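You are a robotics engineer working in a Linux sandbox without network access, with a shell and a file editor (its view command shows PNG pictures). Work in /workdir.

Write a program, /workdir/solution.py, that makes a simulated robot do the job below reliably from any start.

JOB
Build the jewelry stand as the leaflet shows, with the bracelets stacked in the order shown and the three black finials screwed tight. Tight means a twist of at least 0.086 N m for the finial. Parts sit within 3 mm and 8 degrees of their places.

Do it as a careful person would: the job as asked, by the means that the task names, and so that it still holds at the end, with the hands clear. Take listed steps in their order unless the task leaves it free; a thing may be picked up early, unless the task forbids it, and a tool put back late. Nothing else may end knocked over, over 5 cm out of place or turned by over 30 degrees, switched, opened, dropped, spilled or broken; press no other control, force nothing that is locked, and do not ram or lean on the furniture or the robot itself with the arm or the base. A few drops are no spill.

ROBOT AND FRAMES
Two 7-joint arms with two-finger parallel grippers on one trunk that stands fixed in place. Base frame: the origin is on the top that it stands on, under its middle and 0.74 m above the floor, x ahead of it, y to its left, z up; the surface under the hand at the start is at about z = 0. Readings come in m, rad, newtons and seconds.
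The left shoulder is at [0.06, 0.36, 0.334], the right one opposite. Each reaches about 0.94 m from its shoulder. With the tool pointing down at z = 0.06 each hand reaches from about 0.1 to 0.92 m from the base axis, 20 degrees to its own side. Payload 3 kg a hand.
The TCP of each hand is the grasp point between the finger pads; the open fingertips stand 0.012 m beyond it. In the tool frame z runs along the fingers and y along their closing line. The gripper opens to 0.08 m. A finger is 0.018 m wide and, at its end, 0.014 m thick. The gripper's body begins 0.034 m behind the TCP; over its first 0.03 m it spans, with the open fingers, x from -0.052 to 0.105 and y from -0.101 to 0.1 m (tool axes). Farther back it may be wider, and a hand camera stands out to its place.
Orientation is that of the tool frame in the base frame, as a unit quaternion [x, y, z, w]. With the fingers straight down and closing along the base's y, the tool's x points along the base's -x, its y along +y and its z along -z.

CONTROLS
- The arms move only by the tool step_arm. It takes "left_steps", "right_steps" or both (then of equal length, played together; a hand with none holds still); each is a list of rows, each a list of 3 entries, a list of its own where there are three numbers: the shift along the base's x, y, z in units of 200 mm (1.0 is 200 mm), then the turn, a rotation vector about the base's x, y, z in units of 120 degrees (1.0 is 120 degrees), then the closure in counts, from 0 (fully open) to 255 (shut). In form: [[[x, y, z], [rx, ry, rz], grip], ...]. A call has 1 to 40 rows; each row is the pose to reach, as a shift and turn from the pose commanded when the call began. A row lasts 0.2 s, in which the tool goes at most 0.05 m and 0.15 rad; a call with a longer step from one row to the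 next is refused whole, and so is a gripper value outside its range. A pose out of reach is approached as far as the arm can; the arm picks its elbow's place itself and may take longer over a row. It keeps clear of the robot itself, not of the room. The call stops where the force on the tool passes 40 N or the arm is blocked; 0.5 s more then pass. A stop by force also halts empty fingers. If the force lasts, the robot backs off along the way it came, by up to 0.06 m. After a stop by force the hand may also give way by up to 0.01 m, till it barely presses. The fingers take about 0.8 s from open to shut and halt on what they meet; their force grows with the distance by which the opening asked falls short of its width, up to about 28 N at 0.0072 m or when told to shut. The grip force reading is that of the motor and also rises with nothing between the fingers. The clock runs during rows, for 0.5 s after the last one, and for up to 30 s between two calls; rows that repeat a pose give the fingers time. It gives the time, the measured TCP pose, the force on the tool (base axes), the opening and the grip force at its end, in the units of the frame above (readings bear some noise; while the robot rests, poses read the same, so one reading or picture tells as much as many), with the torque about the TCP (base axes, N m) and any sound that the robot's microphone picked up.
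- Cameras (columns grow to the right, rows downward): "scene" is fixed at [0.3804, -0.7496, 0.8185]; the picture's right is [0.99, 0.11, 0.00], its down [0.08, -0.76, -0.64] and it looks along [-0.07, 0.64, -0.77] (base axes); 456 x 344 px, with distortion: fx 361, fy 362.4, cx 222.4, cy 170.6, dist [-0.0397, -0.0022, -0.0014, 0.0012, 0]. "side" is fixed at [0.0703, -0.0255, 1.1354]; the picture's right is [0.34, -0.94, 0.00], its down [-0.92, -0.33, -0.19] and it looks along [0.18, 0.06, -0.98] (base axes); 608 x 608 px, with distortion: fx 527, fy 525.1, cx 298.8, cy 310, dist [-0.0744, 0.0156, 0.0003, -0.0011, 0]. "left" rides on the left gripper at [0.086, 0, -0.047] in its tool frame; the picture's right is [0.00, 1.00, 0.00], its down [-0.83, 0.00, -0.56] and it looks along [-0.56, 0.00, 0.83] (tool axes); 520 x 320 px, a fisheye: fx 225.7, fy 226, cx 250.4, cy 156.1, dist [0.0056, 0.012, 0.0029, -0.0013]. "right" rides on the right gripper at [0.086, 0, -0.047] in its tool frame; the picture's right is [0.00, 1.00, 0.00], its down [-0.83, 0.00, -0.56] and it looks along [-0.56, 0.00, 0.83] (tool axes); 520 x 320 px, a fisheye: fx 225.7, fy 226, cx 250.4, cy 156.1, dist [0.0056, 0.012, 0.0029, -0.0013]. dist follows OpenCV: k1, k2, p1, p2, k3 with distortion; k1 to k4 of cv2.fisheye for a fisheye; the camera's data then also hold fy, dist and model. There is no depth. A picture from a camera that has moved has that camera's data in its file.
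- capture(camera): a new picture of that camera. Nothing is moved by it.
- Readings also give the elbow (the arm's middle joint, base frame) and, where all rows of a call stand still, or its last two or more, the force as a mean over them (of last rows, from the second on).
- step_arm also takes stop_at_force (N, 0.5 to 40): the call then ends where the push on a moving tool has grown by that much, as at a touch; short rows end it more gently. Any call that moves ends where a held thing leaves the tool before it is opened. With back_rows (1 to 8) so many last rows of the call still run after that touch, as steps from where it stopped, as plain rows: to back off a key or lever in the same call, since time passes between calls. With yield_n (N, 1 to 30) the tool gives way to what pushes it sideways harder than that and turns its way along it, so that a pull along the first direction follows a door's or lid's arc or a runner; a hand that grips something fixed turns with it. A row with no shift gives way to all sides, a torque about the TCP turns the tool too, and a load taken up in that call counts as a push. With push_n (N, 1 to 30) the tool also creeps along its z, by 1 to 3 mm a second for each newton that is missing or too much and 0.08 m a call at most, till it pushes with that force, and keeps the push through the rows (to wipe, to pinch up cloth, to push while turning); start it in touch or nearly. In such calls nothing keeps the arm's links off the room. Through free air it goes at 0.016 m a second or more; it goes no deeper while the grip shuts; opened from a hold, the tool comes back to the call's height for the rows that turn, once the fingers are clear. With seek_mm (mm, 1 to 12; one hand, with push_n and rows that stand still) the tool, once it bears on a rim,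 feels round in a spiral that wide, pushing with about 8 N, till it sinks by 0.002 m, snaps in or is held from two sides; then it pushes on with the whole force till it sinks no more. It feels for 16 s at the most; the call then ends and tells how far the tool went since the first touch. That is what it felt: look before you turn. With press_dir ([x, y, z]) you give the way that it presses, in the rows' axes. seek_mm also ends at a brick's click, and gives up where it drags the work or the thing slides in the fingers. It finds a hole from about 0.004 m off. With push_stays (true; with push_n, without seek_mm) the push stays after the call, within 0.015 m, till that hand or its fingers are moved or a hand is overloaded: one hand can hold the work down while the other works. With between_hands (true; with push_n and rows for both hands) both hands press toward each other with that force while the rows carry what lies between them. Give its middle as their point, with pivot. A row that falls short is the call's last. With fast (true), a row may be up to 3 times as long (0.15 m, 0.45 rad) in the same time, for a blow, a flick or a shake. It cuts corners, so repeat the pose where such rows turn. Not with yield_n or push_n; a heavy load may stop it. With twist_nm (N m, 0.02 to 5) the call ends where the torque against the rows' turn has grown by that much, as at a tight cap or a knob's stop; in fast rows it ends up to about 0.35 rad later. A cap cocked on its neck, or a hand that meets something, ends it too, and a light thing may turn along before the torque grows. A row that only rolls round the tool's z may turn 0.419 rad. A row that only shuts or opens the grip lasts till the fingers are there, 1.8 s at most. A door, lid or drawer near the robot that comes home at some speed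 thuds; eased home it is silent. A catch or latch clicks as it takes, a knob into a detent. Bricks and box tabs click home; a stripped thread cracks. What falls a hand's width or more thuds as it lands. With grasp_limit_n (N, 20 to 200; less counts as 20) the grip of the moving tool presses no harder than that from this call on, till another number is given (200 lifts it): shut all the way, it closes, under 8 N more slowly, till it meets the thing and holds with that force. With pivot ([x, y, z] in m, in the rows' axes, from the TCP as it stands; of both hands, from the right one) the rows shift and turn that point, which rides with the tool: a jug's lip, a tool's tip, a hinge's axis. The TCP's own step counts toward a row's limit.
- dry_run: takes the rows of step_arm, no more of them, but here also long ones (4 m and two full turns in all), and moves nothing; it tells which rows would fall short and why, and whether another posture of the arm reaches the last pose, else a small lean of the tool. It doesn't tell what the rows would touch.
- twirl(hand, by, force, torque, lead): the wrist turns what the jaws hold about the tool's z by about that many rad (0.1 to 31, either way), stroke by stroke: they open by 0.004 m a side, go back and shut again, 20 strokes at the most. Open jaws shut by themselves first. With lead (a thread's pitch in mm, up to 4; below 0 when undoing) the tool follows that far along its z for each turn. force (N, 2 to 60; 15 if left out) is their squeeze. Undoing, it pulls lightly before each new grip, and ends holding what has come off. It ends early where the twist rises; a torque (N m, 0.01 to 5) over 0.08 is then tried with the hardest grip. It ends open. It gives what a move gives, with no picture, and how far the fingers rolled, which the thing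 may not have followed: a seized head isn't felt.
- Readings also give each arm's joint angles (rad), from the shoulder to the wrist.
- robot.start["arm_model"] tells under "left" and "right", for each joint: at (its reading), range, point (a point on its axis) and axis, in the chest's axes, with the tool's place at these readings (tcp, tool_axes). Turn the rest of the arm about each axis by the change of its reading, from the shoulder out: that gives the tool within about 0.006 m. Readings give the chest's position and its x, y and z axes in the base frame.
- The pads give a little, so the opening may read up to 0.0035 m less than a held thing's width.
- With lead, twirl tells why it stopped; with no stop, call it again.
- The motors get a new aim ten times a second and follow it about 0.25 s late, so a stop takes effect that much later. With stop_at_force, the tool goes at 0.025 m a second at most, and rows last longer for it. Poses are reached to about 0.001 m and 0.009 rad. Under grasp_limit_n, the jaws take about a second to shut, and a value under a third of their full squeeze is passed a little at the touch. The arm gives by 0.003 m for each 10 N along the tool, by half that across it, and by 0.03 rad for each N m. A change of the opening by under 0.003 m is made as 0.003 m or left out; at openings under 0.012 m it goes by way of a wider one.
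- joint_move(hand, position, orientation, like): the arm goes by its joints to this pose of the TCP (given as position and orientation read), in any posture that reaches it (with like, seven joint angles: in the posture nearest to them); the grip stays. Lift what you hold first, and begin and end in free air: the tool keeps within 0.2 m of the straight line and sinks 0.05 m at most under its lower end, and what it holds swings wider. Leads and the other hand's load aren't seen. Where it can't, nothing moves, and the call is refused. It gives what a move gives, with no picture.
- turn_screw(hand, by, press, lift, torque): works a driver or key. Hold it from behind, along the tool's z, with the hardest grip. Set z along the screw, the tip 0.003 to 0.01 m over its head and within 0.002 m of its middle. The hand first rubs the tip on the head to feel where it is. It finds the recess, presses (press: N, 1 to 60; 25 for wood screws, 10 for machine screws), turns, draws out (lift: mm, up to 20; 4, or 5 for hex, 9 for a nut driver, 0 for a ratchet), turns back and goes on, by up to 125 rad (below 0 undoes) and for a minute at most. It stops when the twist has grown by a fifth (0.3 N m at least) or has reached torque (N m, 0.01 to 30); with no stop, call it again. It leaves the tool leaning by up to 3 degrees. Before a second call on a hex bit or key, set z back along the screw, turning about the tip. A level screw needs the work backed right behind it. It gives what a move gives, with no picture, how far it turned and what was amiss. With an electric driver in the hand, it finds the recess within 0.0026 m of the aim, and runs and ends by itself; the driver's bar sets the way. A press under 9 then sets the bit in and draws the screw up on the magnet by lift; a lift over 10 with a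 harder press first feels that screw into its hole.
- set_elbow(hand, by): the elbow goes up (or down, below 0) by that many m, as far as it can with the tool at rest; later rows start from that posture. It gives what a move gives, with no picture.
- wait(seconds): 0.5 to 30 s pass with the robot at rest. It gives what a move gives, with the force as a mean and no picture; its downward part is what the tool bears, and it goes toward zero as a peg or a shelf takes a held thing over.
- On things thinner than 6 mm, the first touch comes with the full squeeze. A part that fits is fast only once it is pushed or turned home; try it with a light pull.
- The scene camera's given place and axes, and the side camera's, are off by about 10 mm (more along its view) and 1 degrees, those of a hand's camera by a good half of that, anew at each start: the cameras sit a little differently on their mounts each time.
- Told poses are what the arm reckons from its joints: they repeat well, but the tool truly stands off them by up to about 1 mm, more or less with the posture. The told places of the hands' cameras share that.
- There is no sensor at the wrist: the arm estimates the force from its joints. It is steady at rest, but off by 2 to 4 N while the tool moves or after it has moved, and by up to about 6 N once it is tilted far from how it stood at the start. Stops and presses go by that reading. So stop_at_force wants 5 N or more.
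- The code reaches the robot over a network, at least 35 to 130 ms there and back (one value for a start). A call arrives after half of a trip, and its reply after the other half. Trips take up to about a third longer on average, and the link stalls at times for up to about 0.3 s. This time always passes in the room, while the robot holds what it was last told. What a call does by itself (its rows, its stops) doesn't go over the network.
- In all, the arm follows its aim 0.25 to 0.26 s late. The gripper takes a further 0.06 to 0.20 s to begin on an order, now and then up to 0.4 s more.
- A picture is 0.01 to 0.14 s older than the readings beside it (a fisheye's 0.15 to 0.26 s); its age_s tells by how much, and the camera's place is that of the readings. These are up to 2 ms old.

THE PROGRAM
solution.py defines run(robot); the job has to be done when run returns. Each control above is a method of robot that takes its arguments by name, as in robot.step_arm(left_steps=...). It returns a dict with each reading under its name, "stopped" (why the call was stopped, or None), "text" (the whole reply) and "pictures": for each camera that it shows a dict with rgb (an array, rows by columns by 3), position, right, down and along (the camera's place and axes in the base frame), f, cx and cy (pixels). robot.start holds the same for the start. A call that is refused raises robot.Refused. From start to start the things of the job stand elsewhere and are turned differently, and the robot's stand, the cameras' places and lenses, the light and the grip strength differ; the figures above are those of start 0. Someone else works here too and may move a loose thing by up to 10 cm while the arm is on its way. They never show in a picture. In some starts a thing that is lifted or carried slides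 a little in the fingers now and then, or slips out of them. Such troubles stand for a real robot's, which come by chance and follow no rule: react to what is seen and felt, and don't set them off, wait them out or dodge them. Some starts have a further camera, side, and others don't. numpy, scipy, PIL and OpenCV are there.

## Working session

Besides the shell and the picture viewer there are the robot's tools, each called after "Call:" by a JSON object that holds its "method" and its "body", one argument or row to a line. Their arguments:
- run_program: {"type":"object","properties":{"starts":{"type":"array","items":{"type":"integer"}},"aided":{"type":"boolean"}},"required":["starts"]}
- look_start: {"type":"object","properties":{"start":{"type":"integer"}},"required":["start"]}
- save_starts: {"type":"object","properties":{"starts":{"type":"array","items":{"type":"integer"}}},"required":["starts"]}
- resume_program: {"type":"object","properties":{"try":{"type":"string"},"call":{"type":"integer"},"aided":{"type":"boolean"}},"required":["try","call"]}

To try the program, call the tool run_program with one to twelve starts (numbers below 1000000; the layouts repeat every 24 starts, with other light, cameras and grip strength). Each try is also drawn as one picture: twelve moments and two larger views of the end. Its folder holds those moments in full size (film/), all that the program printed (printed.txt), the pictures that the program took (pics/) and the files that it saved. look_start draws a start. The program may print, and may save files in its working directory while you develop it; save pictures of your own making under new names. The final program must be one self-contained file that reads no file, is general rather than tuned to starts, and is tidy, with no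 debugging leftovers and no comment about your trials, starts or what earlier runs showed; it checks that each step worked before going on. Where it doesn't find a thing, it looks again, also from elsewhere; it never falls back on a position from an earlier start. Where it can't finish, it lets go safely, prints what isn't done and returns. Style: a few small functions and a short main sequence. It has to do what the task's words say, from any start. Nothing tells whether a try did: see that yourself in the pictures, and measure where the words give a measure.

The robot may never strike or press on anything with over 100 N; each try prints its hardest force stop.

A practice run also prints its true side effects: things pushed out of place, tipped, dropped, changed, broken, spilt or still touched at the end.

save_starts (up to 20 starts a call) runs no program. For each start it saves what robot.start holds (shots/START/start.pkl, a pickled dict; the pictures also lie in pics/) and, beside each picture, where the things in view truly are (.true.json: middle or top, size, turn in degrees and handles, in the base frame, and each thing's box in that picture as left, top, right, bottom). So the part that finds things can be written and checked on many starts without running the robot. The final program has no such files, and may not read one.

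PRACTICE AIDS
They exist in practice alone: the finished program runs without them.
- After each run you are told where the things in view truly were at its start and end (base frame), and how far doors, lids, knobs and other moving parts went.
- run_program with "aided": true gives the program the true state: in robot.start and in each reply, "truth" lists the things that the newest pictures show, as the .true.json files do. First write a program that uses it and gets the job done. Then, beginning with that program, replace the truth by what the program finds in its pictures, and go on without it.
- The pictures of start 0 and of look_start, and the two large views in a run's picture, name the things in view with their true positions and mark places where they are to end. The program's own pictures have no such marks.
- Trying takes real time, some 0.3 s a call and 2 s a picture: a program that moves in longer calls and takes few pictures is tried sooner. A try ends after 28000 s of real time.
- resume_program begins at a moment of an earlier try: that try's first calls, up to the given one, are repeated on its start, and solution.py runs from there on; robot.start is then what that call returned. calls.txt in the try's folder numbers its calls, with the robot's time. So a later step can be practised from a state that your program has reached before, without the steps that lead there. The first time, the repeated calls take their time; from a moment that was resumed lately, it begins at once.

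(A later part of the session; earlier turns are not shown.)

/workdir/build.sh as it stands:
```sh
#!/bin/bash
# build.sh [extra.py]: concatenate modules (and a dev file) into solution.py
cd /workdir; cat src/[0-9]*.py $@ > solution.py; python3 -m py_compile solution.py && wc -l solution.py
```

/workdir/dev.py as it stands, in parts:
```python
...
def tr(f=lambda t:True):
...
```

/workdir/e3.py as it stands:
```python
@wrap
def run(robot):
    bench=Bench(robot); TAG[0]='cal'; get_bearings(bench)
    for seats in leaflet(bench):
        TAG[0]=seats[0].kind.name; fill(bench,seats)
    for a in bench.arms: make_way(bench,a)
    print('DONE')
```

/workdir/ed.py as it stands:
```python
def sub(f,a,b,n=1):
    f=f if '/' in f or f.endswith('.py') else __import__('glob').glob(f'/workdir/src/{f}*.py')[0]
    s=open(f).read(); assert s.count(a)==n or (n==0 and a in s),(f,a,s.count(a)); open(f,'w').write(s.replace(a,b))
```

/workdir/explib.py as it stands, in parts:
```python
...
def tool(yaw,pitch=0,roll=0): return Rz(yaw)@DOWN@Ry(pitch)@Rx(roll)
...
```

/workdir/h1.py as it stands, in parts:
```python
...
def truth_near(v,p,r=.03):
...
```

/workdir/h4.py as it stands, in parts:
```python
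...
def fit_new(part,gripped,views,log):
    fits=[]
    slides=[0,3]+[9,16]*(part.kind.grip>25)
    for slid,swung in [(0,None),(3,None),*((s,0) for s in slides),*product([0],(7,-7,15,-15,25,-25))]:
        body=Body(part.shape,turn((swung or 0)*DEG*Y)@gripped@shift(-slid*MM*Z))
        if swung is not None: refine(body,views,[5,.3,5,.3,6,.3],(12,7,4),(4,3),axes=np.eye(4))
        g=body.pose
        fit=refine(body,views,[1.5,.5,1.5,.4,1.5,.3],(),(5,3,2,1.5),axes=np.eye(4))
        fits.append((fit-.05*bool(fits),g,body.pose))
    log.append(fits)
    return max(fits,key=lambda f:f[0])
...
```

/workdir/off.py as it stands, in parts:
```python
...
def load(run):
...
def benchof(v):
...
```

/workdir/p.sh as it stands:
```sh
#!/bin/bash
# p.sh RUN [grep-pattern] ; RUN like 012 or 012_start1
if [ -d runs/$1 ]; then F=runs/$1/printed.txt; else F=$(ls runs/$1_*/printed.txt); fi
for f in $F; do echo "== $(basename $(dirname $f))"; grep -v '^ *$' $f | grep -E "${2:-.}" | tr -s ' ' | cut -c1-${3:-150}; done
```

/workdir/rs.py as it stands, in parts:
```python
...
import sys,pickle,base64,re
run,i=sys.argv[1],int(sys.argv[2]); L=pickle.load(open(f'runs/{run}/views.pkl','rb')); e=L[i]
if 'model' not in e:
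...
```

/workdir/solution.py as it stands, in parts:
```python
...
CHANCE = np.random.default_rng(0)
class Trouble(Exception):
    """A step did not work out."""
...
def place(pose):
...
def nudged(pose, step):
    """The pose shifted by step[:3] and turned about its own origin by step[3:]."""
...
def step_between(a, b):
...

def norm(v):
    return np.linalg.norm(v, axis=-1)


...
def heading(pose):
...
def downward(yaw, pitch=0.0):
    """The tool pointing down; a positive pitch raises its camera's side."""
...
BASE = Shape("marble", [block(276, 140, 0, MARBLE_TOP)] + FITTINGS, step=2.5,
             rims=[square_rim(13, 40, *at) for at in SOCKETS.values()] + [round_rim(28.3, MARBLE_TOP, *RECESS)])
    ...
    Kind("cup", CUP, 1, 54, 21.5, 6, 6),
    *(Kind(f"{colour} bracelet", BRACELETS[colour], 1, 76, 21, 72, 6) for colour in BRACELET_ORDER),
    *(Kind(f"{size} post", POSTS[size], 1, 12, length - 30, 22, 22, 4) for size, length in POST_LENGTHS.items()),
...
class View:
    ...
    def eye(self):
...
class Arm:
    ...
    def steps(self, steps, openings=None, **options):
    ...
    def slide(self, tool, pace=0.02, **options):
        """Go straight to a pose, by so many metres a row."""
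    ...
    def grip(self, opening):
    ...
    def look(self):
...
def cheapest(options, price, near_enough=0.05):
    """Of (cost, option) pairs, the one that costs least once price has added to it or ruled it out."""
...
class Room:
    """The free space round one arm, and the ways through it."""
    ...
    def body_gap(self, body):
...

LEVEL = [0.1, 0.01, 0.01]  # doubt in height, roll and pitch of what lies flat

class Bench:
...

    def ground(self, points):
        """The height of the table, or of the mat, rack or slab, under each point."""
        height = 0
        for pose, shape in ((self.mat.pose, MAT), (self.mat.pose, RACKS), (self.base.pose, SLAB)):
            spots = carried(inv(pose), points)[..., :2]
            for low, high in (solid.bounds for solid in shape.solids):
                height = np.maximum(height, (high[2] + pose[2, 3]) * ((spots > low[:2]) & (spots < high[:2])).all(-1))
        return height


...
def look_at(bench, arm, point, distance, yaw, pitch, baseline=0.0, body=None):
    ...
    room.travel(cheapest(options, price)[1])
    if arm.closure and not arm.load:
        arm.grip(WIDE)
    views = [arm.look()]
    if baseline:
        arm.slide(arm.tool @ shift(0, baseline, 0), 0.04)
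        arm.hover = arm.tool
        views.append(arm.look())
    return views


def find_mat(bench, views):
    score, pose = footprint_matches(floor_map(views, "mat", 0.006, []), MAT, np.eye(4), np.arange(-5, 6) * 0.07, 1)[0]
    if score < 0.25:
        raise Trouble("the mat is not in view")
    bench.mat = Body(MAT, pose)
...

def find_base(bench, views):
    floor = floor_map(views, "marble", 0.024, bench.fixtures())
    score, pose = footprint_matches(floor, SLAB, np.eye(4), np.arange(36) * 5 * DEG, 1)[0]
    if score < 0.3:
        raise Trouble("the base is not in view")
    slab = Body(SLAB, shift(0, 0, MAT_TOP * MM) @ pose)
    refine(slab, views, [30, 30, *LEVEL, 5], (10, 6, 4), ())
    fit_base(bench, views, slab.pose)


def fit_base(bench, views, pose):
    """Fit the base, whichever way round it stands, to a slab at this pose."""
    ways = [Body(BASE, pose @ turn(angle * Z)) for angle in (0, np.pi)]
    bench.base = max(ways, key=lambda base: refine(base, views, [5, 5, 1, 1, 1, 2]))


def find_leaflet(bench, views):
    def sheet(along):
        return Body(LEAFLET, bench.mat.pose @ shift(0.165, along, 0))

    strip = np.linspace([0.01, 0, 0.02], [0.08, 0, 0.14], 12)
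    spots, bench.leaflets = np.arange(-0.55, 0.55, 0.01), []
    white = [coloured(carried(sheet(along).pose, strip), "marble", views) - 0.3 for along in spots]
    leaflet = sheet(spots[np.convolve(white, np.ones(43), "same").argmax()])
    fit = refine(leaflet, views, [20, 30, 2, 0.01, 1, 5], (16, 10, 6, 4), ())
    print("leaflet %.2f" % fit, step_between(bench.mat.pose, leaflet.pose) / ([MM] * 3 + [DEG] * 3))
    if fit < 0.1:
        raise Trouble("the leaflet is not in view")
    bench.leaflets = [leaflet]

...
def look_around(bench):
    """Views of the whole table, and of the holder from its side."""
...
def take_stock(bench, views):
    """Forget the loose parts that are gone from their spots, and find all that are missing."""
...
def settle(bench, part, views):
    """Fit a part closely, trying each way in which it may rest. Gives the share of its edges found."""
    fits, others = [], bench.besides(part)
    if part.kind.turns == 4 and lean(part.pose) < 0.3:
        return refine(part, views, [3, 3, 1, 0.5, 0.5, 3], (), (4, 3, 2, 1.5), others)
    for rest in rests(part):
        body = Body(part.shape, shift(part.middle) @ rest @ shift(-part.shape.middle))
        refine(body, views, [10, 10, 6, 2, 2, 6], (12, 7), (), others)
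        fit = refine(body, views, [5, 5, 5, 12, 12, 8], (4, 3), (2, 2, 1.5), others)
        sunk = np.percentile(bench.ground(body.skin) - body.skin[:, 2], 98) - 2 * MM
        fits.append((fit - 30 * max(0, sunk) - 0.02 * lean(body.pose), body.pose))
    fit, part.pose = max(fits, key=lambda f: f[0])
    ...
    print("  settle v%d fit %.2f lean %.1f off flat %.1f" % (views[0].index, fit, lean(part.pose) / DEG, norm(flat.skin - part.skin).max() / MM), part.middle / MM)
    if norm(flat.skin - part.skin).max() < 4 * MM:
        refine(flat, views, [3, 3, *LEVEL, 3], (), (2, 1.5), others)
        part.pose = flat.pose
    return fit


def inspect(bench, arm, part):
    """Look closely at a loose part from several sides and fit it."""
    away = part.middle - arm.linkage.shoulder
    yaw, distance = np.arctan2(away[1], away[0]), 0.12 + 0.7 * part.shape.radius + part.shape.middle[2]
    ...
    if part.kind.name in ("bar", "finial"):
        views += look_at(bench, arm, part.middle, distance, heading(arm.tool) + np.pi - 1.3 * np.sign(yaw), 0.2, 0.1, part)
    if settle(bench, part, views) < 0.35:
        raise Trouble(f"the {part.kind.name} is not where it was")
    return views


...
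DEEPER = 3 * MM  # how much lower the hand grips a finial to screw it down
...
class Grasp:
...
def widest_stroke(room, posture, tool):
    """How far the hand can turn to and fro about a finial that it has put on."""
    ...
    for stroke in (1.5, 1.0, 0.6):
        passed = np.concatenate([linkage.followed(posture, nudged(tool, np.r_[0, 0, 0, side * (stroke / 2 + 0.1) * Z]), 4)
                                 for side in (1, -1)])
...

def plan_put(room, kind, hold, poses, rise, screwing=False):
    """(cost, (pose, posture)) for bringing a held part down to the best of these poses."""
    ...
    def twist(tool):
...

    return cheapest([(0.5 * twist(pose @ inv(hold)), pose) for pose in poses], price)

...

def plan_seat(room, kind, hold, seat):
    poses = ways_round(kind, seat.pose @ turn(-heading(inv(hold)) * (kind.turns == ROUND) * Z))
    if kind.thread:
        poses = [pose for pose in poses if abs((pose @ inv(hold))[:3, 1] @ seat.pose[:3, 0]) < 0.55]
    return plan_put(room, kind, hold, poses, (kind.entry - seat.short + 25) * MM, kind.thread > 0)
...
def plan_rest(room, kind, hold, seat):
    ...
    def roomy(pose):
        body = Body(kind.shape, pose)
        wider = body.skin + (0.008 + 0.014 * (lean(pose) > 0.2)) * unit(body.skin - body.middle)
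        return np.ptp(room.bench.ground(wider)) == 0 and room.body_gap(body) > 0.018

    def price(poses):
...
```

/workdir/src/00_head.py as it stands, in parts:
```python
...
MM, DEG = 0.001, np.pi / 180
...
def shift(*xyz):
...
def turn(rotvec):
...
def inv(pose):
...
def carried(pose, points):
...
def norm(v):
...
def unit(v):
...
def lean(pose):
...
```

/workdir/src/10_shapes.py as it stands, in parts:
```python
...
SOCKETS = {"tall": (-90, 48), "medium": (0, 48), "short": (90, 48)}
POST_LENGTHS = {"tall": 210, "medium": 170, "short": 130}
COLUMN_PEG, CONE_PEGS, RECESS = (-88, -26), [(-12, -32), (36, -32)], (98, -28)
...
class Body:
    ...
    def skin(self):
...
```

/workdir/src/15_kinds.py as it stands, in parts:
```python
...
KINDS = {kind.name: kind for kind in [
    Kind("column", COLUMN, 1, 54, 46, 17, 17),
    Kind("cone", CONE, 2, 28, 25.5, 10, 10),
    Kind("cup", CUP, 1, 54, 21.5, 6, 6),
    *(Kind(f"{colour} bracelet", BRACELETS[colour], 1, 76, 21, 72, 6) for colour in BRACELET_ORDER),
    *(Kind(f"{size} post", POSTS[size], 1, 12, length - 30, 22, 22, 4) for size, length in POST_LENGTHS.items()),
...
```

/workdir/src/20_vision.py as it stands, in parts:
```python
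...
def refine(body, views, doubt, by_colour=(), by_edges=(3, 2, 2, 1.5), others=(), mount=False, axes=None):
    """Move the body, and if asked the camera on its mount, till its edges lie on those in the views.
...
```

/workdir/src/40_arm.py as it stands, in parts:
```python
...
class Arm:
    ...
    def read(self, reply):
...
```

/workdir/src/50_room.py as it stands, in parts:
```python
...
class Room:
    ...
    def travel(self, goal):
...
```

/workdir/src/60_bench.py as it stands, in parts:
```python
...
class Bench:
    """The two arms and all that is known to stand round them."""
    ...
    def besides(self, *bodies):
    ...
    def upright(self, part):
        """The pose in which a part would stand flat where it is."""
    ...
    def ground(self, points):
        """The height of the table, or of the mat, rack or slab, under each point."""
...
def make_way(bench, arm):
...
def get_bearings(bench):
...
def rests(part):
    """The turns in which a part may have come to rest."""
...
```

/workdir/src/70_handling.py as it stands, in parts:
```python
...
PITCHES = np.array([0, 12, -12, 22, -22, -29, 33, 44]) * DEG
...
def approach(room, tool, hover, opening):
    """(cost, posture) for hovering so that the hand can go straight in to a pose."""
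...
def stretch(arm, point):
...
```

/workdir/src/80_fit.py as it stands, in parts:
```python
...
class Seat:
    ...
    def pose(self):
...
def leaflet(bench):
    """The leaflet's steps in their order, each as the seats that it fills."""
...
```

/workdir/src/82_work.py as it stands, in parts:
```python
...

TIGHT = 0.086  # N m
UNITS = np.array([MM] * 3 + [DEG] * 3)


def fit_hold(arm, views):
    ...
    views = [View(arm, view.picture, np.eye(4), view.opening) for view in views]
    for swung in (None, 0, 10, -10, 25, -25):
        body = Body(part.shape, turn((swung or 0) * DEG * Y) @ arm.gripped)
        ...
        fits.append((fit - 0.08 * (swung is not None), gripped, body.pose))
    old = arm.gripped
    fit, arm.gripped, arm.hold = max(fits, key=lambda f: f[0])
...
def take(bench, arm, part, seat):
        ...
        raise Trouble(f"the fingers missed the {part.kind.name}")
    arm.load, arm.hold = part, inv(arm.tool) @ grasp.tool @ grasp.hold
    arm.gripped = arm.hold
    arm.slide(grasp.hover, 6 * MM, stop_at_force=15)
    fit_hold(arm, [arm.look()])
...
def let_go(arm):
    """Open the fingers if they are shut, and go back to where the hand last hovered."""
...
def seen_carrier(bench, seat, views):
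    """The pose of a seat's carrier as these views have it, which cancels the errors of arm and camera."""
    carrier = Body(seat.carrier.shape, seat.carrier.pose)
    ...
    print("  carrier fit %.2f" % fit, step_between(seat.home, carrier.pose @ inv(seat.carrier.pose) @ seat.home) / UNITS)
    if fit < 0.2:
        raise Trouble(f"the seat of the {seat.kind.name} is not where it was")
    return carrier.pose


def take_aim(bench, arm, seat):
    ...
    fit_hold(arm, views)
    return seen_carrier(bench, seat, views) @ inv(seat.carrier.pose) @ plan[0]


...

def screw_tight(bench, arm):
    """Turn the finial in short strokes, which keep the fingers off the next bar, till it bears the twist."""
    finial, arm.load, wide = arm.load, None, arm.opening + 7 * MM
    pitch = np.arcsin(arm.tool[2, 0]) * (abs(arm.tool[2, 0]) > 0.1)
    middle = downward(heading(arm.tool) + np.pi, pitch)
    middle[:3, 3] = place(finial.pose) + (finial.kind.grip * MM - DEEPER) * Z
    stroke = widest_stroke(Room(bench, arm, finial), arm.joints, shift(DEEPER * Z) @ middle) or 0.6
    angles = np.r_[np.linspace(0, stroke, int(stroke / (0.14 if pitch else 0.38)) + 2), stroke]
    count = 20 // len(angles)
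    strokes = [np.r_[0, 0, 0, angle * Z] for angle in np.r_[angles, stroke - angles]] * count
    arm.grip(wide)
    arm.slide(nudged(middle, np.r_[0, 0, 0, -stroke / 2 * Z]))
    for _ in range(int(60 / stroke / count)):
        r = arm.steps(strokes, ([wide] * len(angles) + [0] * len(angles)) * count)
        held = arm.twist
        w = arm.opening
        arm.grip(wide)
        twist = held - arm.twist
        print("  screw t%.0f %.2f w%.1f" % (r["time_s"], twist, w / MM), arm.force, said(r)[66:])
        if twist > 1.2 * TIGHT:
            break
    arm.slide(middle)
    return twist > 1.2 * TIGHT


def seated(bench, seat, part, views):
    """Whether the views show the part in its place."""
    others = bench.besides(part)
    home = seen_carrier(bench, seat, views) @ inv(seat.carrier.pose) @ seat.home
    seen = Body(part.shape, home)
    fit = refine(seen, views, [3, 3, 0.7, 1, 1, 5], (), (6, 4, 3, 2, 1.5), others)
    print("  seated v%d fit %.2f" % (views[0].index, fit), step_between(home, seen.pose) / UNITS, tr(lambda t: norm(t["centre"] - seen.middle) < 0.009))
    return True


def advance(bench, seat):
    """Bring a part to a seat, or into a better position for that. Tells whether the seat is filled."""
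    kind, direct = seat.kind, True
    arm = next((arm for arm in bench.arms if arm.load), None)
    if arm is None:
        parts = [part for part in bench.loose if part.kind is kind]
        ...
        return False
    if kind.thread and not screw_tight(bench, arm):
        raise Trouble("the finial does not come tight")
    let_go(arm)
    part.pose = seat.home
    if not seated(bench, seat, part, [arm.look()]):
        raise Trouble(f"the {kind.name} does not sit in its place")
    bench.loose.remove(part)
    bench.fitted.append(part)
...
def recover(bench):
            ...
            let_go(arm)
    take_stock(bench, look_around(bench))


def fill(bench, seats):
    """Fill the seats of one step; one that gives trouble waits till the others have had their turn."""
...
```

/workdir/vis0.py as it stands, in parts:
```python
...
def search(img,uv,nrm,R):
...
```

View /tmp/a.png

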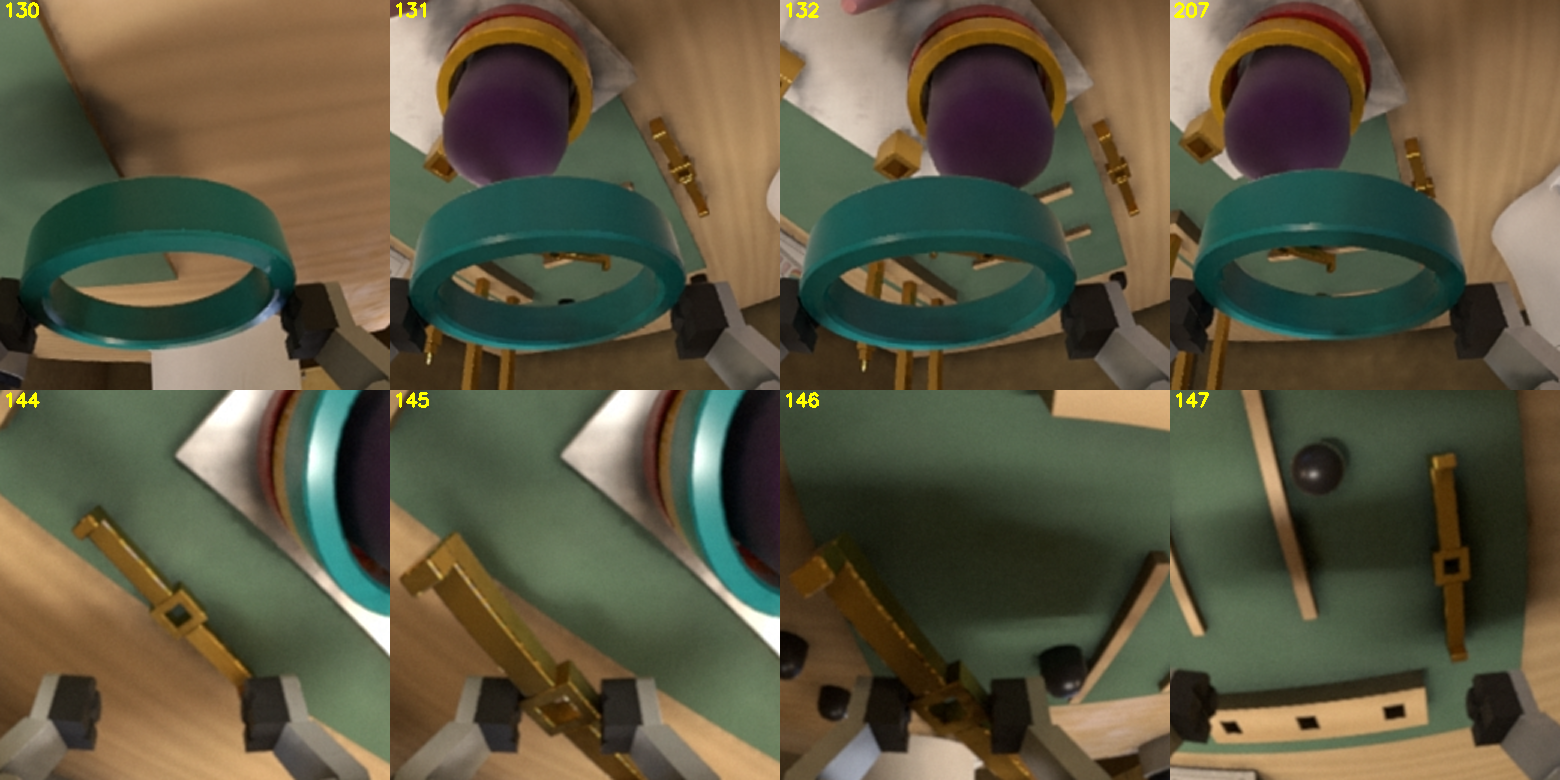

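```bash
cd /workdir && sed -i 's/\[5,.3,5,.3,6,.3\]/[5,1,5,4,6,4]/' h4.py && cat > s1.py <<'E'
# settle evaluation on logged inspections
from h1 import *
def inspections(run):
    V=load(run); L=open(f'runs/{run}/printed.txt').read().split('\n'); name=None
    for l in L:
        m=re.match(r'([a-z ]+) (left|right) \[(.*)\]',l)
        if m and m[1] in KINDS: name=m[1]; at=np.array(m[3].split(),float)*MM
        m=re.match(r'\s+settle v(\d+)',l)
        if m:
            i=int(m[1]); vs=V[i:i+(4 if name in('bar','finial') else 2)]; b=benchof(vs[0])
            part=min((p for p in b.loose if p.kind.name==name),key=lambda p:norm(p.middle-at))
            yield i,b,part,vs,truth_near(vs[0],part)
if __name__=='__main__':
  for run in sys.argv[2:]:
    for i,bench,part,views,t in inspections(run):
        if not re.search(sys.argv[1],part.kind.name): continue
        fits, others = [], bench.besides(part)
        for rest in rests(part):
            body = Body(part.shape, shift(part.middle) @ rest @ shift(-part.shape.middle))
            refine(body, views, [10, 10, 6, 2, 2, 6], (12, 7), (), others)
            fit = refine(body, views, [5, 5, 5, 12, 12, 8], (4, 3), (2, 2, 1.5), others)
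            sunk = np.percentile(bench.ground(body.skin) - body.skin[:, 2], 98) - 2 * MM
            fits.append((fit - 30 * max(0, sunk) - 0.02 * lean(body.pose), body.pose))
        fit, part.pose = max(fits, key=lambda f: f[0])
        flat = Body(part.shape, bench.upright(part)); z=flat.pose[2,3]
        ff=refine(flat, views, [3, 3, 1,.01,.01, 3], (), (3,2, 1.5), others)
        sk=flat.skin; wide=sk+2*MM*unit((sk-flat.middle)*[1,1,0]); un=np.ptp(bench.ground(wide))>0
        if t is None or t['tilt']>0 or ff<fit-.03 or lean(part.pose)>6*DEG: print(run,i,part.kind.name[:6],'true',t and t['tilt'],'lean %.0f fit %.2f flat %.2f dz %.1f'%(lean(part.pose)/DEG,fit,ff,(flat.pose[2,3]-z)/MM),'uneven'*int(un))
E
ls runs | cut -c1-3 | uniq -c | tr '\n' ' '; (python3 h4.py . 019_start3 019_start5 > /tmp/o1 &  python3 s1.py . $(ls runs | grep -E '^(019|013)') > /tmp/o2 2>&1; wait); cat /tmp/o1 /tmp/o2
```

```text
      1 003       1 004       6 005       1 006       6 007       2 008       1 009       1 010       2 011       2 012       2 013       1 014       1 015       1 016       1 017       1 018       6 019 start3 214 tall pos True tilt 1 1 err [-6.5  0.2  3. ] [47 40 45 44 49 63 46 44 45 47 39 47]
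start3 215 tall pos False tilt 1 1 err [-0.9 -2.1  3.3] [51 45 46 46 36 36 43 46 38 40 35 40]
start3 231 medium p False tilt 1 0 err [-3.1  0.7  1.4] [72 44 72 71 44 43 71 70 72 61 65 36]
start3 296 finial True tilt 1 1 err [ 2.2  1.  -1.6] [86 57 87 87 86 81 71 67 61 62]
019_start3 0.5s bar[ 0.8 -0.1 -0.5  7.2] brac[ 0.3 -0.2 -1.7  7.9] colu[ 0.  -0.2 -2.1  8.8] cone[ 1.3  0.3 -0.1  9.2] cup[ 0.2 -0.  -1.9  8.6] fini[ 0.2 -0.2 -1.1  8. ] post[-1.9 -0.3  1.4  6.6]
start5 148 bar False tilt 1 7 err [ 2.1  0.3 -2.2] [73 64 63 63 63 61 61 67 58 63]
019_start5 0.4s bar[ 0.   0.2 -1.1  7.2] brac[ 0.5  0.1 -1.3  7.9] colu[ 0.4  0.  -0.9  8.6] cone[ 0.1  0.3 -0.7  9.3] cup[ 0.6  0.1 -1.2  8.7] fini[ 0.2  0.2 -0.7  8. ] post[-0.8 -0.2  0.3  7.3]
013_start1 45 bar true 6 lean 7 fit 0.63 flat 0.49 dz 1.4 uneven
013_start1 63 bar true 9 lean 8 fit 0.61 flat 0.52 dz -0.8 uneven
013_start1 82 bar true 90 lean 92 fit 0.54 flat 0.34 dz -2.2 
013_start1 93 bar true 90 lean 92 fit 0.54 flat 0.35 dz -0.1 
013_start1 104 bar true 90 lean 92 fit 0.59 flat 0.37 dz -0.9 
013_start1 115 bar true 90 lean 95 fit 0.54 flat 0.33 dz -1.9 
013_start1 126 bar true 90 lean 91 fit 0.58 flat 0.37 dz -0.8 
013_start1 137 bar true 90 lean 86 fit 0.58 flat 0.32 dz -1.1 
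013_start1 148 bar true 90 lean 87 fit 0.59 flat 0.37 dz 0.4 
013_start1 159 bar true 90 lean 87 fit 0.56 flat 0.35 dz 2.4 
013_start1 170 bar true 90 lean 90 fit 0.62 flat 0.44 dz 1.5 
019_start11 55 red br true 0 lean 1 fit 0.76 flat 0.72 dz 1.0 
019_start11 60 red br true 0 lean 1 fit 0.72 flat 0.69 dz 1.0 
019_start11 100 red br true 0 lean 1 fit 0.71 flat 0.68 dz 1.0 
019_start3 75 red br true 5 lean 4 fit 0.56 flat 0.46 dz 0.3 uneven
019_start3 109 yellow true 0 lean 1 fit 0.75 flat 0.71 dz 2.0 
019_start3 114 yellow true 0 lean 1 fit 0.81 flat 0.77 dz 2.4 
019_start3 119 yellow true 0 lean 1 fit 0.84 flat 0.80 dz 2.4 
019_start3 127 teal b true 5 lean 5 fit 0.72 flat 0.47 dz 0.4 uneven
019_start3 245 bar true 4 lean 5 fit 0.54 flat 0.51 dz -0.9 uneven
019_start3 262 bar true 0 lean 6 fit 0.55 flat 0.51 dz 0.1 uneven
019_start3 309 finial true 0 lean 0 fit 0.85 flat 0.62 dz -0.0 
019_start3 378 finial true None lean 19 fit 0.62 flat 0.53 dz -0.1 
019_start3 385 finial true None lean 1 fit 0.59 flat 0.57 dz 0.8 
019_start3 400 finial true 0 lean 2 fit 0.61 flat 0.54 dz 0.6 uneven
019_start3 421 finial true None lean 29 fit 0.24 flat 0.16 dz 0.4 
019_start5 55 red br true 0 lean 1 fit 0.84 flat 0.80 dz 2.3 
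019_start5 63 yellow true 0 lean 1 fit 0.61 flat 0.54 dz 1.1 uneven
019_start5 108 bar true 9 lean 7 fit 0.64 flat 0.58 dz -1.5 uneven
019_start5 125 bar true 0 lean 5 fit 0.64 flat 0.35 dz 1.6 uneven
019_start5 174 finial true None lean 7 fit 0.63 flat 0.60 dz 0.8 
019_start6 50 red br true 0 lean 1 fit 0.75 flat 0.71 dz 1.6 
019_start6 63 yellow true 0 lean 1 fit 0.70 flat 0.66 dz 1.3 
019_start6 68 yellow true 0 lean 1 fit 0.76 flat 0.71 dz 1.5 
019_start6 73 yellow true 0 lean 1 fit 0.77 flat 0.73 dz 1.5 
019_start6 78 yellow true 0 lean 1 fit 0.77 flat 0.71 dz 1.5 
019_start6 83 yellow true 0 lean 1 fit 0.79 flat 0.73 dz 1.3 
019_start6 88 yellow true 0 lean 1 fit 0.76 flat 0.72 dz 1.8 
019_start6 93 yellow true 0 lean 1 fit 0.76 flat 0.72 dz 1.5 
019_start6 98 yellow true 0 lean 1 fit 0.75 flat 0.71 dz 1.4 
019_start6 103 yellow true 0 lean 1 fit 0.77 flat 0.72 dz 1.6 
019_start6 108 yellow true 0 lean 1 fit 0.79 flat 0.72 dz 1.4 
019_start9 34 column true 0 lean 0 fit 0.88 flat 0.83 dz 1.1 
019_start9 50 red br true 6 lean 7 fit 0.71 flat 0.50 dz 0.1 uneven
019_start9 55 red br true 0 lean 1 fit 0.74 flat 0.69 dz 1.8 
019_start9 60 red br true 0 lean 1 fit 0.73 flat 0.69 dz 1.7 
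019_start9 68 yellow true 0 lean 1 fit 0.77 flat 0.72 dz 2.5 
019_start9 73 yellow true 0 lean 2 fit 0.79 flat 0.74 dz 2.0 
019_start9 157 finial true None lean 24 fit 0.63 flat 0.69 dz 0.7 
019_start9 164 finial true None lean 3 fit 0.61 flat 0.58 dz 0.6 
```

```bash
cd /workdir && cat > fin.py <<'E'
# final truth errors relative to the base, from an aided run's last sightings
from h1 import *
def report(run):
    L=pickle.load(open(f'runs/{run}/views.pkl','rb')); base=[t for e in L for t in (e['truth'] or []) if 'base' in t['name']][-1]
    B=shift(*base['centre'][:2],.006)@turn(base['yaw']*DEG*Z)
    S=[('cone',*p,47) for p in CONE_PEGS]+[('column',*COLUMN_PEG,54),('cup',*RECESS,21)]+[('resin',*COLUMN_PEG,z) for z in(26,42,58)]
    for n,dz in(('post',None),('bar',7),('finial',19)): S+=[(n,*SOCKETS[s],18+l/2 if dz is None else l+dz) for s,l in POST_LENGTHS.items()]
    out=[]
    for n,*p in S:
        T=[(carried(inv(B),np.array(t['centre']))/MM-p,t) for e in L for t in (e['truth'] or []) if n in t['name']]
        T=[x for x in T if norm(x[0])<7.5]
        if not T: out.append(n+' -'); continue
        d,t=T[-1]; out.append('%s %.1f'%(n[:4],norm(d[:2]))+(' z%+.0f'%d[2])*int(abs(d[2])>1)+(' y%+d'%((t['yaw']-base['yaw']+45)%90-45))*(n in('post','bar'))+(' t%d'%t['tilt'])*(t['tilt']>0))
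    print(run,'|'.join(out))
if __name__=='__main__':
    for r in sys.argv[1:]:
        for d in sorted(glob.glob(f'runs/{r}*')): report(d[5:])
E
python3 fin.py 019_start5 019_start9 019_start3; for s in 5 9 3; do ./p.sh 019_start$s 'carrier' | awk '{printf "%s ",$3}'; echo; done; ./p.sh 019_start9 'screw' 60 | awk '{printf "%s ",$3}'; echo;  ./p.sh 019_start5 'screw' 60 | awk '{printf "%s ",$3}'
```

```text
019_start5 cone 0.0|cone 0.0|colu 0.0|cup 0.0|resi 1.4|resi 2.2|resi 1.0|post 0.0 y-3|post 0.0 y-3|post 0.0 y-3|bar 0.0 y-8|bar 0.0 y-5|bar 0.0 y-8|finial -|fini 0.0|fini 0.0
019_start9 cone 1.0|cone 1.0|colu 0.0|cup 1.4|resi 1.4|resi 1.0|resi 1.0|post 0.0 y-2|post 0.0 y-1|post 0.0 y-1|bar 0.0 y-2|bar 0.0 y-1|bar 0.0 y-5|fini 0.0|fini 0.0|finial -
019_start3 cone 0.1|cone 0.7|colu 0.5|cup 0.5|resi 1.2|resi 3.5|resi 1.2|post 0.8 y+0|post 0.8 z-1 y+0|post 0.4 z-1 y+0|bar 0.2 y+0|bar 0.8 y+8|bar 6.7 z+2 y+11 t22|finial -|finial -|fini 4.6 z+2
 0.74 0.80 0.68 0.67 0.72 0.87 0.69 0.78 0.79 0.86 0.60 0.71 0.79 0.85 0.86 0.85 0.78 0.86 0.79 0.87 0.63 0.74 0.59 0.67 0.73 0.44 0.70 0.80 0.66 0.75 0.75 0.91 
 0.75 0.78 0.59 0.64 0.66 0.79 0.73 0.70 0.78 0.85 0.64 0.67 0.75 0.84 0.83 0.83 0.68 0.87 0.69 0.85 0.65 0.64 0.65 0.46 0.62 0.57 0.55 0.67 0.56 0.93 0.57 0.71 
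 0.64 0.78 0.65 0.75 0.70 0.85 0.65 0.73 0.59 0.74 0.76 0.82 0.77 0.71 0.78 0.77 0.76 0.73 0.83 0.83 0.71 0.75 0.81 0.76 0.85 0.71 0.79 0.55 0.66 0.68 0.72 0.58 0.53 0.56 0.00 0.25 0.46 0.31 0.32 0.17 0.24 0.41 0.41 
 0.02 0.00 0.01 0.02 0.01 0.01 0.01 0.00 0.01 0.00 0.01 0.00 0.00 0.02 0.02 0.02 -0.01 0.00 0.00 0.05 0.01 0.00 0.02 0.03 0.01 0.27 0.02 -0.01 0.01 0.00 -0.01 0.00 0.01 -0.03 0.03 0.02 0.01 0.00 0.01 0.01 0.00 0.00 0.01 0.00 0.00 0.00 0.03 0.00 0.02 -0.02 0.01 0.22 0.06 0.01 0.00 0.02 0.03 0.00 0.02 0.00 -0.01 0.00 0.01 0.01 0.00 0.00 0.01 0.02 0.00 0.00 0.04 -0.07 0.01 0.00 -0.03 -0.02 0.00 0.21 
 0.00 -0.01 0.03 -0.07 -0.01 0.09 -0.01 -0.05 -0.02 -0.02 0.06 0.09 -0.02 0.00 -0.01 0.01 0.09 0.01 0.17 0.00 -0.01 -0.04 -0.02 -0.08 -0.02 -0.01 -0.04 -0.01 -0.02 -0.01 -0.03 0.01 -0.03 -0.03 0.02 0.03 0.02 0.02 0.00 0.02 0.01 0.11 0.03 -0.01 -0.03 0.00 0.01 0.06 0.02 0.03 0.13 
```

```bash
cd /workdir && ./p.sh 019_start5 'screw|finial' 110 | awk 'NR>=16 && NR<=24 || NR>=42'; grep -n -A3 -B1 -i "finial" runs/019_start5/calls.txt | head; tail -30 runs/019_start5/calls.txt | head -4 | cut -c1-200
```

```text
 screw t1124 0.00 w22.4 [-1.7 -0.5 -0.2] 
 screw t1136 -0.01 w22.9 [ 1. -1.1 2.2] 
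 screw t1146 0.01 w22.3 [-0.7 -1.2 -2.1] 
 screw t1157 0.09 w22.9 [-1. -0.8 -0.1] 
 screw t1168 0.01 w22.4 [ 1.4 0.2 -0.3] 
 screw t1178 0.17 w22.8 [-1.7 0.3 1. ] 
 seated v163 fit 0.88 [-0.49 -0.26 -0.22 -0. -0.13 0.11] finial(394,-140,155 y117 t0)
finial left [400. 207.63 17.84]
 screw t1254 0.00 w23.2 [ 0.5 -0.4 1.8] 
 screw t1386 0.02 w22.9 [-1.6 0. 2.3] 
 screw t1394 0.00 w23.0 [ 0.4 0.6 -0.5] 
 screw t1401 0.02 w22.9 [0.8 0.4 1.1] 
 screw t1408 0.01 w22.9 [-1. -1.2 0.9] 
 screw t1416 0.11 w22.7 [-1.2 0.6 1.5] 
 seated v173 fit 0.14 [-1.66 1.36 -0.06 -0.04 -0.03 0.01] finial(394,-50,196 y-31 t0)
finial left [403.5 250.82 15.65]
 screw t1481 0.03 w23.3 [0.2 0.5 0.4] 
 screw t1492 -0.01 w22.6 [-2.3 -0.1 -0.1] 
 screw t1503 -0.03 w22.6 [-0.5 0.6 -3.3] 
 screw t1514 0.00 w23.0 [0.7 1.3 0.2] 
 screw t1525 0.01 w22.6 [-1.1 0.1 0.5] 
 screw t1536 0.06 w22.4 [ 0.2 -0.2 -1. ] 
 screw t1548 0.02 w22.8 [ 0.2 -0.2 -1.5] 
 screw t1558 0.03 w22.9 [-1.6 0.4 2.3] 
 screw t1570 0.13 w22.7 [-0.6 -0.2 0.8] 
830 1463.1 s step_arm
831 1464.5 s step_arm
832 1467.3 s step_arm
833 1468.3 s wait
```

```bash
cd /workdir
python3 - <<'E'
from ed import sub
import re
s=open('src/82_work.py').read()
a=s.index('    for swung in (None'); b=s.index('    old = arm.gripped')
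s=s[:a]+'''    cocked = 4 if part.kind.width > 50 else 0.3
    slides = [(slid, 0) for slid in (0, 3, 9, 16, 23) if slid < part.kind.grip / 4]
    for slid, swung in [(0, 0), *slides, *product([0], (7, -7, 15, -15, 25, -25))]:
        body = Body(part.shape, turn(swung * DEG * Y) @ arm.gripped @ shift(-slid * MM * Z))
        if fits:
            refine(body, views, [5, 0.5, 5, cocked, 6, cocked], (12, 7, 4), (4, 3), axes=np.eye(4))
        gripped = body.pose
        fit = refine(body, views, [1.5, 0.5, 1.5, 0.4, 1.5, 0.3], (), (5, 3, 2, 1.5), axes=np.eye(4))
        fits.append((fit - 0.06 * bool(fits), gripped, body.pose))
'''+s[b:]
a=s.index('def screw_tight'); b=s.index('def advance')
s=s[:a]+'''def screw_tight(bench, arm):
    """Turn the finial in short strokes, which keep the fingers off the next bar, till it bears the twist."""
    finial, arm.load, wide = arm.load, None, arm.opening + 7 * MM
    pitch = np.arcsin(arm.tool[2, 0]) * (abs(arm.tool[2, 0]) > 0.1)
    middle = downward(heading(arm.tool) + np.pi, pitch)
    middle[:3, 3] = place(finial.pose) + (finial.kind.grip * MM - DEEPER) * Z
    stroke = widest_stroke(Room(bench, arm, finial), arm.joints, shift(DEEPER * Z) @ middle) or 0.6
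    angles = np.r_[np.linspace(0, stroke, int(stroke / (0.14 if pitch else 0.38)) + 2), stroke]
    to_and_fro, openings = [spin(angle) for angle in np.r_[angles, stroke - angles]], np.repeat([wide, 0], len(angles))
    turned = borne = 0
    arm.grip(wide)
    while borne < 2 and turned < 2.2 * THREAD:
        if turned == 0 or reply["stopped"]:
            arm.slide(nudged(middle, spin(-stroke / 2)))
        count = int(np.clip((THREAD - turned) / stroke + 1, 1, 40 // len(to_and_fro)))
        reply = arm.steps(to_and_fro * count, list(openings) * count)
        turned, held = turned + count * stroke, arm.twist
        arm.grip(wide)
        borne = borne + 1 if turned > THREAD and held - arm.twist > 1.2 * TIGHT else 0
        print("%.2f" % (held - arm.twist), end="* " if turned > THREAD else " ")
    print("screw", stroke, "%.2f" % pitch)
    arm.slide(middle)
    if borne == 2:
        arm.steps([spin(share * POST_PLAY) for share in (0, 0, 0.3, 0.6, 0.6)], [0] * 5)
    return borne == 2


def seated(bench, arm, seat, part):
    """Whether the part shows in its place, from where the hand is or else from where nothing hides it."""
    def shown(views):
        home = seen_carrier(bench, seat, views)[1] @ inv(seat.carrier.pose) @ seat.home
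        seen = Body(part.shape, home)
        fit = refine(seen, views, [3, 3, 0.7 + seat.kind.thread, 1, 1, 5], (), (6, 4, 3, 2, 1.5), bench.besides(part))
        print("  seated v%d fit %.2f" % (views[0].index, fit), step_between(home, seen.pose) / UNITS, tr(lambda t: norm(t["centre"] - seen.middle) < 0.009))
        return fit > 0.3 and norm(place(seen.pose - home)) < 6 * MM

    return shown([arm.look()]) or shown(look_closely(bench, arm, part))


'''+s[b:]
open('src/82_work.py','w').write(s)
sub('82','TIGHT = 0.086  # N m\n','''TIGHT = 0.086  # N m
THREAD = 6.2 * 2 * np.pi  # the turn that takes a finial down its stud
POST_PLAY = 6 * DEG  # how far a post can turn in its socket; screwing drags it to one end of that
''')
sub('82','''    """The pose of a seat's carrier as these views have it, which cancels the errors of arm and camera."""''','''    """(fit, pose) of a seat's carrier as these views have it, which cancels the errors of arm and camera."""''')
sub('82','''    if fit < 0.2:
        raise Trouble(f"the seat of the {seat.kind.name} is not where it was")
    return carrier.pose
''','''    return fit, carrier.pose
''')
sub('82','''    return seen_carrier(bench, seat, views) @ inv(seat.carrier.pose) @ plan[0]
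''','''    fit, carrier = seen_carrier(bench, seat, views)
    if fit < 0.3:
        raise Trouble(f"the seat of the {seat.kind.name} is not where it was")
    return carrier @ inv(seat.carrier.pose) @ plan[0]
''')
sub('82','''    if kind.thread and not screw_tight(bench, arm):
        raise Trouble("the finial does not come tight")
    let_go(arm)
    part.pose = seat.home
    if not seated(bench, seat, part, [arm.look()]):
        raise Trouble(f"the {kind.name} does not sit in its place")
''','''    tight = kind.thread and screw_tight(bench, arm)
    let_go(arm)
    part.pose = seat.home
    if not (tight or seated(bench, arm, seat, part)):
        raise Trouble(f"the {kind.name} does not sit in its place")
    if kind.thread and not tight:
        print(f"Not done: the finial on the {seat.carrier.kind.name} did not come tight.")
''')
sub('82','''    arm.load, arm.hold = part, inv(arm.tool) @ grasp.tool @ grasp.hold
    arm.gripped = arm.hold
''','''    squared = arm.pinch < (part.kind.width + 2) * MM
    arm.load = part
    arm.gripped = arm.hold = inv(arm.tool) @ (grasp.tool @ grasp.hold if squared else part.pose)
''')
sub('82','''    take_stock(bench, look_around(bench))
''','''    views = look_around(bench)
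    follow_base(bench, views)
    take_stock(bench, views)
''')
sub('00','''def norm(v):''','''def spin(angle):
    """The step that only turns about the vertical."""
    return np.r_[0, 0, 0, angle * Z]


def norm(v):''')
sub('70','nudged(tool, np.r_[0, 0, 0, side * (stroke / 2 + 0.1) * Z])','nudged(tool, spin(side * (stroke / 2 + 0.1)))')
sub('70','''def plan_seat(room, kind, hold, seat):
''','''def plan_seat(room, kind, hold, seat):
    """Like plan_put. A part that seems gripped a little too deep is allowed for by the sense of touch."""
    hold = hold @ shift(-np.clip(kind.grip * MM - inv(hold)[2, 3], 0, 4 * MM) * Z)
''')
sub('70','return cheapest([(0.5 * twist(pose @ inv(hold)), pose) for pose in poses], price)','return cheapest([(0.5 * twist(pose @ inv(hold)) + room.bench.whim * CHANCE.random(), pose) for pose in poses], price)')
sub('15','76, 21, 72, 6)','76.8, 21, 72, 16)')
sub('60','LEVEL = [0.1, 0.01, 0.01]','LEVEL = [0.003, 0.003, 0.003]')
sub('60','''    if norm(flat.skin - part.skin).max() < 4 * MM:
        refine(flat, views, [3, 3, *LEVEL, 3], (), (2, 1.5), others)
        part.pose = flat.pose
    return fit
''','''    if norm(flat.skin - part.skin).max() < (8 if bench.level_under(flat, 2 * MM) else 2.5) * MM:
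        height = flat.pose[2, 3]
        refine(flat, views, [3, 3, 1, *LEVEL[1:], 3], (), (3, 2, 1.5), others)
        part.pose = shift((height - flat.pose[2, 3]) * Z) @ flat.pose
    return fit
''')
sub('60','''    def ground(self, points):''','''    def level_under(self, body, margin):
        return np.ptp(self.ground(body.skin + margin * unit((body.skin - body.middle) * [1, 1, 0]))) == 0

    def ground(self, points):''')
sub('70','''        wider = body.skin + (0.008 + 0.014 * (lean(pose) > 0.2)) * unit(body.skin - body.middle)
        return np.ptp(room.bench.ground(wider)) == 0 and room.body_gap(body) > 0.018
''','''        return room.bench.level_under(body, 0.008 + 0.014 * (lean(pose) > 0.2)) and room.body_gap(body) > 0.018
''')
sub('60','''def inspect(bench, arm, part):
    """Look closely at a loose part from several sides and fit it."""
''','''def look_closely(bench, arm, part):
    """Views of a part from several sides."""
''')
sub('60','''    if settle(bench, part, views) < 0.35:
        raise Trouble(f"the {part.kind.name} is not where it was")
    return views
''','''    return views


def inspect(bench, arm, part):
    if settle(bench, part, look_closely(bench, arm, part)) < 0.35:
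        raise Trouble(f"the {part.kind.name} is not where it was")
''')
sub('60','''    refine(slab, views, [30, 30, *LEVEL, 5], (10, 6, 4), ())
    fit_base(bench, views, slab.pose)


def fit_base(bench, views, pose):
    """Fit the base, whichever way round it stands, to a slab at this pose."""
    ways = [Body(BASE, pose @ turn(angle * Z)) for angle in (0, np.pi)]
    bench.base = max(ways, key=lambda base: refine(base, views, [5, 5, 1, 1, 1, 2]))
''','''    refine(slab, views, [30, 30, *LEVEL, 5], (10, 6, 4), ())
    return fit_base(views, slab.pose)


def fit_base(views, pose):
    """The base that fits a slab at this pose, whichever way round it stands."""
    ways = [Body(BASE, pose @ turn(angle * Z)) for angle in (0, np.pi)]
    return max(ways, key=lambda base: refine(base, views, [5, 5, 1, 1, 1, 2]))


def follow_base(bench, views):
    """Find out whether the base has been moved, and with it all that it carries."""
    def fit(base):
        return refine(base, views, [3, 3, *LEVEL, 1], (), (4, 3, 2, 1.5))

    old, found = bench.base.pose, find_base(bench, views).pose
    stayed, moved = Body(BASE, old), Body(BASE, nudged(old, step_between(old, found) * [1, 1, 0, 0, 0, 1]))
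    gain = fit(moved) - fit(stayed)
    print("  base gain %.2f" % gain, step_between(old, moved.pose) / UNITS)
    if gain > 0.1:
        for body in [bench.base, *bench.fitted]:
            body.pose = moved.pose @ inv(old) @ body.pose
''')
sub('60','    find_base(bench, views)\n    bench.loose','    bench.base = find_base(bench, views)\n    bench.loose')
sub('60','    fit_base(bench, views, slab.pose)\n    fit = refine','    bench.base = fit_base(views, slab.pose)\n    fit = refine')
E
grep -n "find_base\|fit_base" *.py src/*.py | grep -v solution.py; ./build.sh dev.py e3.py; python3 tab2.py 2>/dev/null | head -3 | cut -c1-300
```

```text
t2.py:6:    fit_base(b,S,b.base.pose); refine(b.base,S[:5],[20, 20, 5, 3, 3, 5], (), (4, 3, 2, 2, 1.5), mount=True); np.set_printoptions(precision=0)
src/60_bench.py:97:def find_base(bench, views):
src/60_bench.py:104:    return fit_base(views, slab.pose)
src/60_bench.py:107:def fit_base(views, pose):
src/60_bench.py:118:    old, found = bench.base.pose, find_base(bench, views).pose
src/60_bench.py:175:    bench.base = find_base(bench, views)
src/60_bench.py:187:    bench.base = fit_base(views, slab.pose)
1656 solution.py
bracelet column
0:404,-260,42 y-34 ;; 1:460,-202,42 y9 ;; 2:456,-270,42 y-21 ;; 3:394,-161,42 y121 ;; 4:423,-175,42 y-4 ;; 5:467,-212,42 y108 ;; 6:407,-121,42 y178 ;; 7:386,-198,42 y130 ;; 8:402,-10,42 y86 ;; 9:466,-196,42 y-87 ;; 10:414,-319,42 y-96 ;; 11:441,-288,42 y105 ;; 12:469,-248,42 y75 ;; 13:467,-128,42 y-
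earring cup
```

```bash
cd /workdir && python3 - <<'E'
from ed import sub
sub('82','''    if borne == 2:
        arm.steps([spin(share * POST_PLAY) for share in (0, 0, 0.3, 0.6, 0.6)], [0] * 5)
''','')
sub('82','POST_PLAY = 6 * DEG  # how far a post can turn in its socket; screwing drags it to one end of that\n','')
sub('82','''def seated(bench''','''def square_up(bench, bar):
    """Screwing drags a bar round within its play; a pinch on one of its arms turns it back in line."""
    def price(option):
        room, tool = option
        cost, posture = approach(room, tool, shift(0.045 * Z) @ tool, 0.034)
        return cost, (room.arm, tool, posture)

    rooms = [Room(bench, arm, bar, parked=True) for arm in bench.arms]
    plan = cheapest([(stretch(room.arm, bar.middle) + 4 * abs(pitch),
                      (room, bar.pose @ shift(off, 0, 0.012) @ downward(yaw, pitch)))
                     for room, off, yaw, pitch in product(rooms, (0.035, -0.035), (0, np.pi), PITCHES)], price)[1]
    if plan is None:
        raise Trouble("a bar is out of reach")
    arm, tool, posture = plan
    make_way(bench, arm)
    arm.grip(0.034)
    Room(bench, arm).travel(posture)
    arm.look(); print("  before", tr(lambda t: norm((t["centre"] - bar.middle)[:2]) < 0.009))
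    if not arm.slide(tool, 3 * MM, stop_at_force=9)["stopped"]:
        arm.grip(0)
    in_line = 7 * MM < arm.opening < 10.5 * MM
    print("  pinch", arm.opening, arm.force)
    let_go(arm)
    arm.look(); print("  after", tr(lambda t: norm((t["centre"] - bar.middle)[:2]) < 0.009))
    if not in_line:
        raise Trouble("a bar does not come in line with the base")


def seated(bench''')
E
cat > e3.py <<'E'
@wrap
def run(robot):
    bench=Bench(robot); TAG[0]='cal'; get_bearings(bench)
    for seats in leaflet(bench):
        TAG[0]=seats[0].kind.name; fill(bench,seats)
    for bar in [p for p in bench.fitted if p.kind.name=='bar']: square_up(bench,bar)
    for a in bench.arms: make_way(bench,a)
    print('DONE')
E
./build.sh dev.py e3.py; cat t3.py | head -40; rm -rf runs/00[3-9]*/pics runs/01*/pics; du -sh runs
```

```text
1682 solution.py
from fake import *
import io,contextlib,off
for n in map(int,sys.argv[1:]):
    r,b=setup(n); t=time.time(); out=[]
    for seat in (s for step in leaflet(b) for s in step):
        k=seat.kind; ps=[p for p in b.loose if p.kind is k]
        if not ps: continue
        p=ps[0]; o=k.name[:4]; arm=b.arms[0]
        try:
          with contextlib.redirect_stdout(io.StringIO()):
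            for i in range(4):
                arm,p,_=choose(b,ps,seat) or choose(b,ps,seat,True) or Room(b,arm).travel(None); o+=arm.name[0].upper(); make_way(b,arm)
                g,q,direct=plan_take(Room(b,arm,p),p,seat,False)[1] or plan_take(Room(b,arm,p),p,seat,True)[1] or Room(b,arm).travel(None); arm.grip(g.opening); Room(b,arm).travel(q); arm.slide(g.tool); arm.load,arm.hold=p,g.hold; arm.grip(k.width*MM); arm.slide(g.hover)
                pit=round(np.arcsin(g.tool[2,0])/DEG); o+=('p%d'%pit if pit else '')+('o%d'%(g.hold[0,3]*1000) if k.name=='bar' and abs(g.hold[0,3])>.012 else '')+('w%d'%(g.opening*1000) if g.opening>(k.width+14)*MM else '')
                room=Room(b,arm)
                pose,q=plan_seat(room,k,g.hold,seat)[1] if direct else plan_rest(room,k,g.hold,seat)
                room.travel(q); h=arm.tool; arm.slide(pose@inv(g.hold)); arm.load=None; arm.grip(min(.08,k.width*MM+.01)); arm.slide(h)
                if direct: break
                o+='[%d,%d l%d]'%(*p.middle[:2]*1000,lean(p.pose)/DEG); p.pose=b.upright(p); p.moves+=1
        except Trouble as e: o+=' !!%s %s load %s gap %.1f'%(e,p.middle*1000,bool(arm.load),Room(b,arm).gap(arm.joints)*1000); arm.load=None
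        p.pose=seat.home; b.loose.remove(p); b.fitted.append(p)
        if len(o)>5: out.append(o)
    print(n,'sim %.0f cpu %.0f'%(r.t,time.time()-t),*out,flush=True)
688M	runs
```

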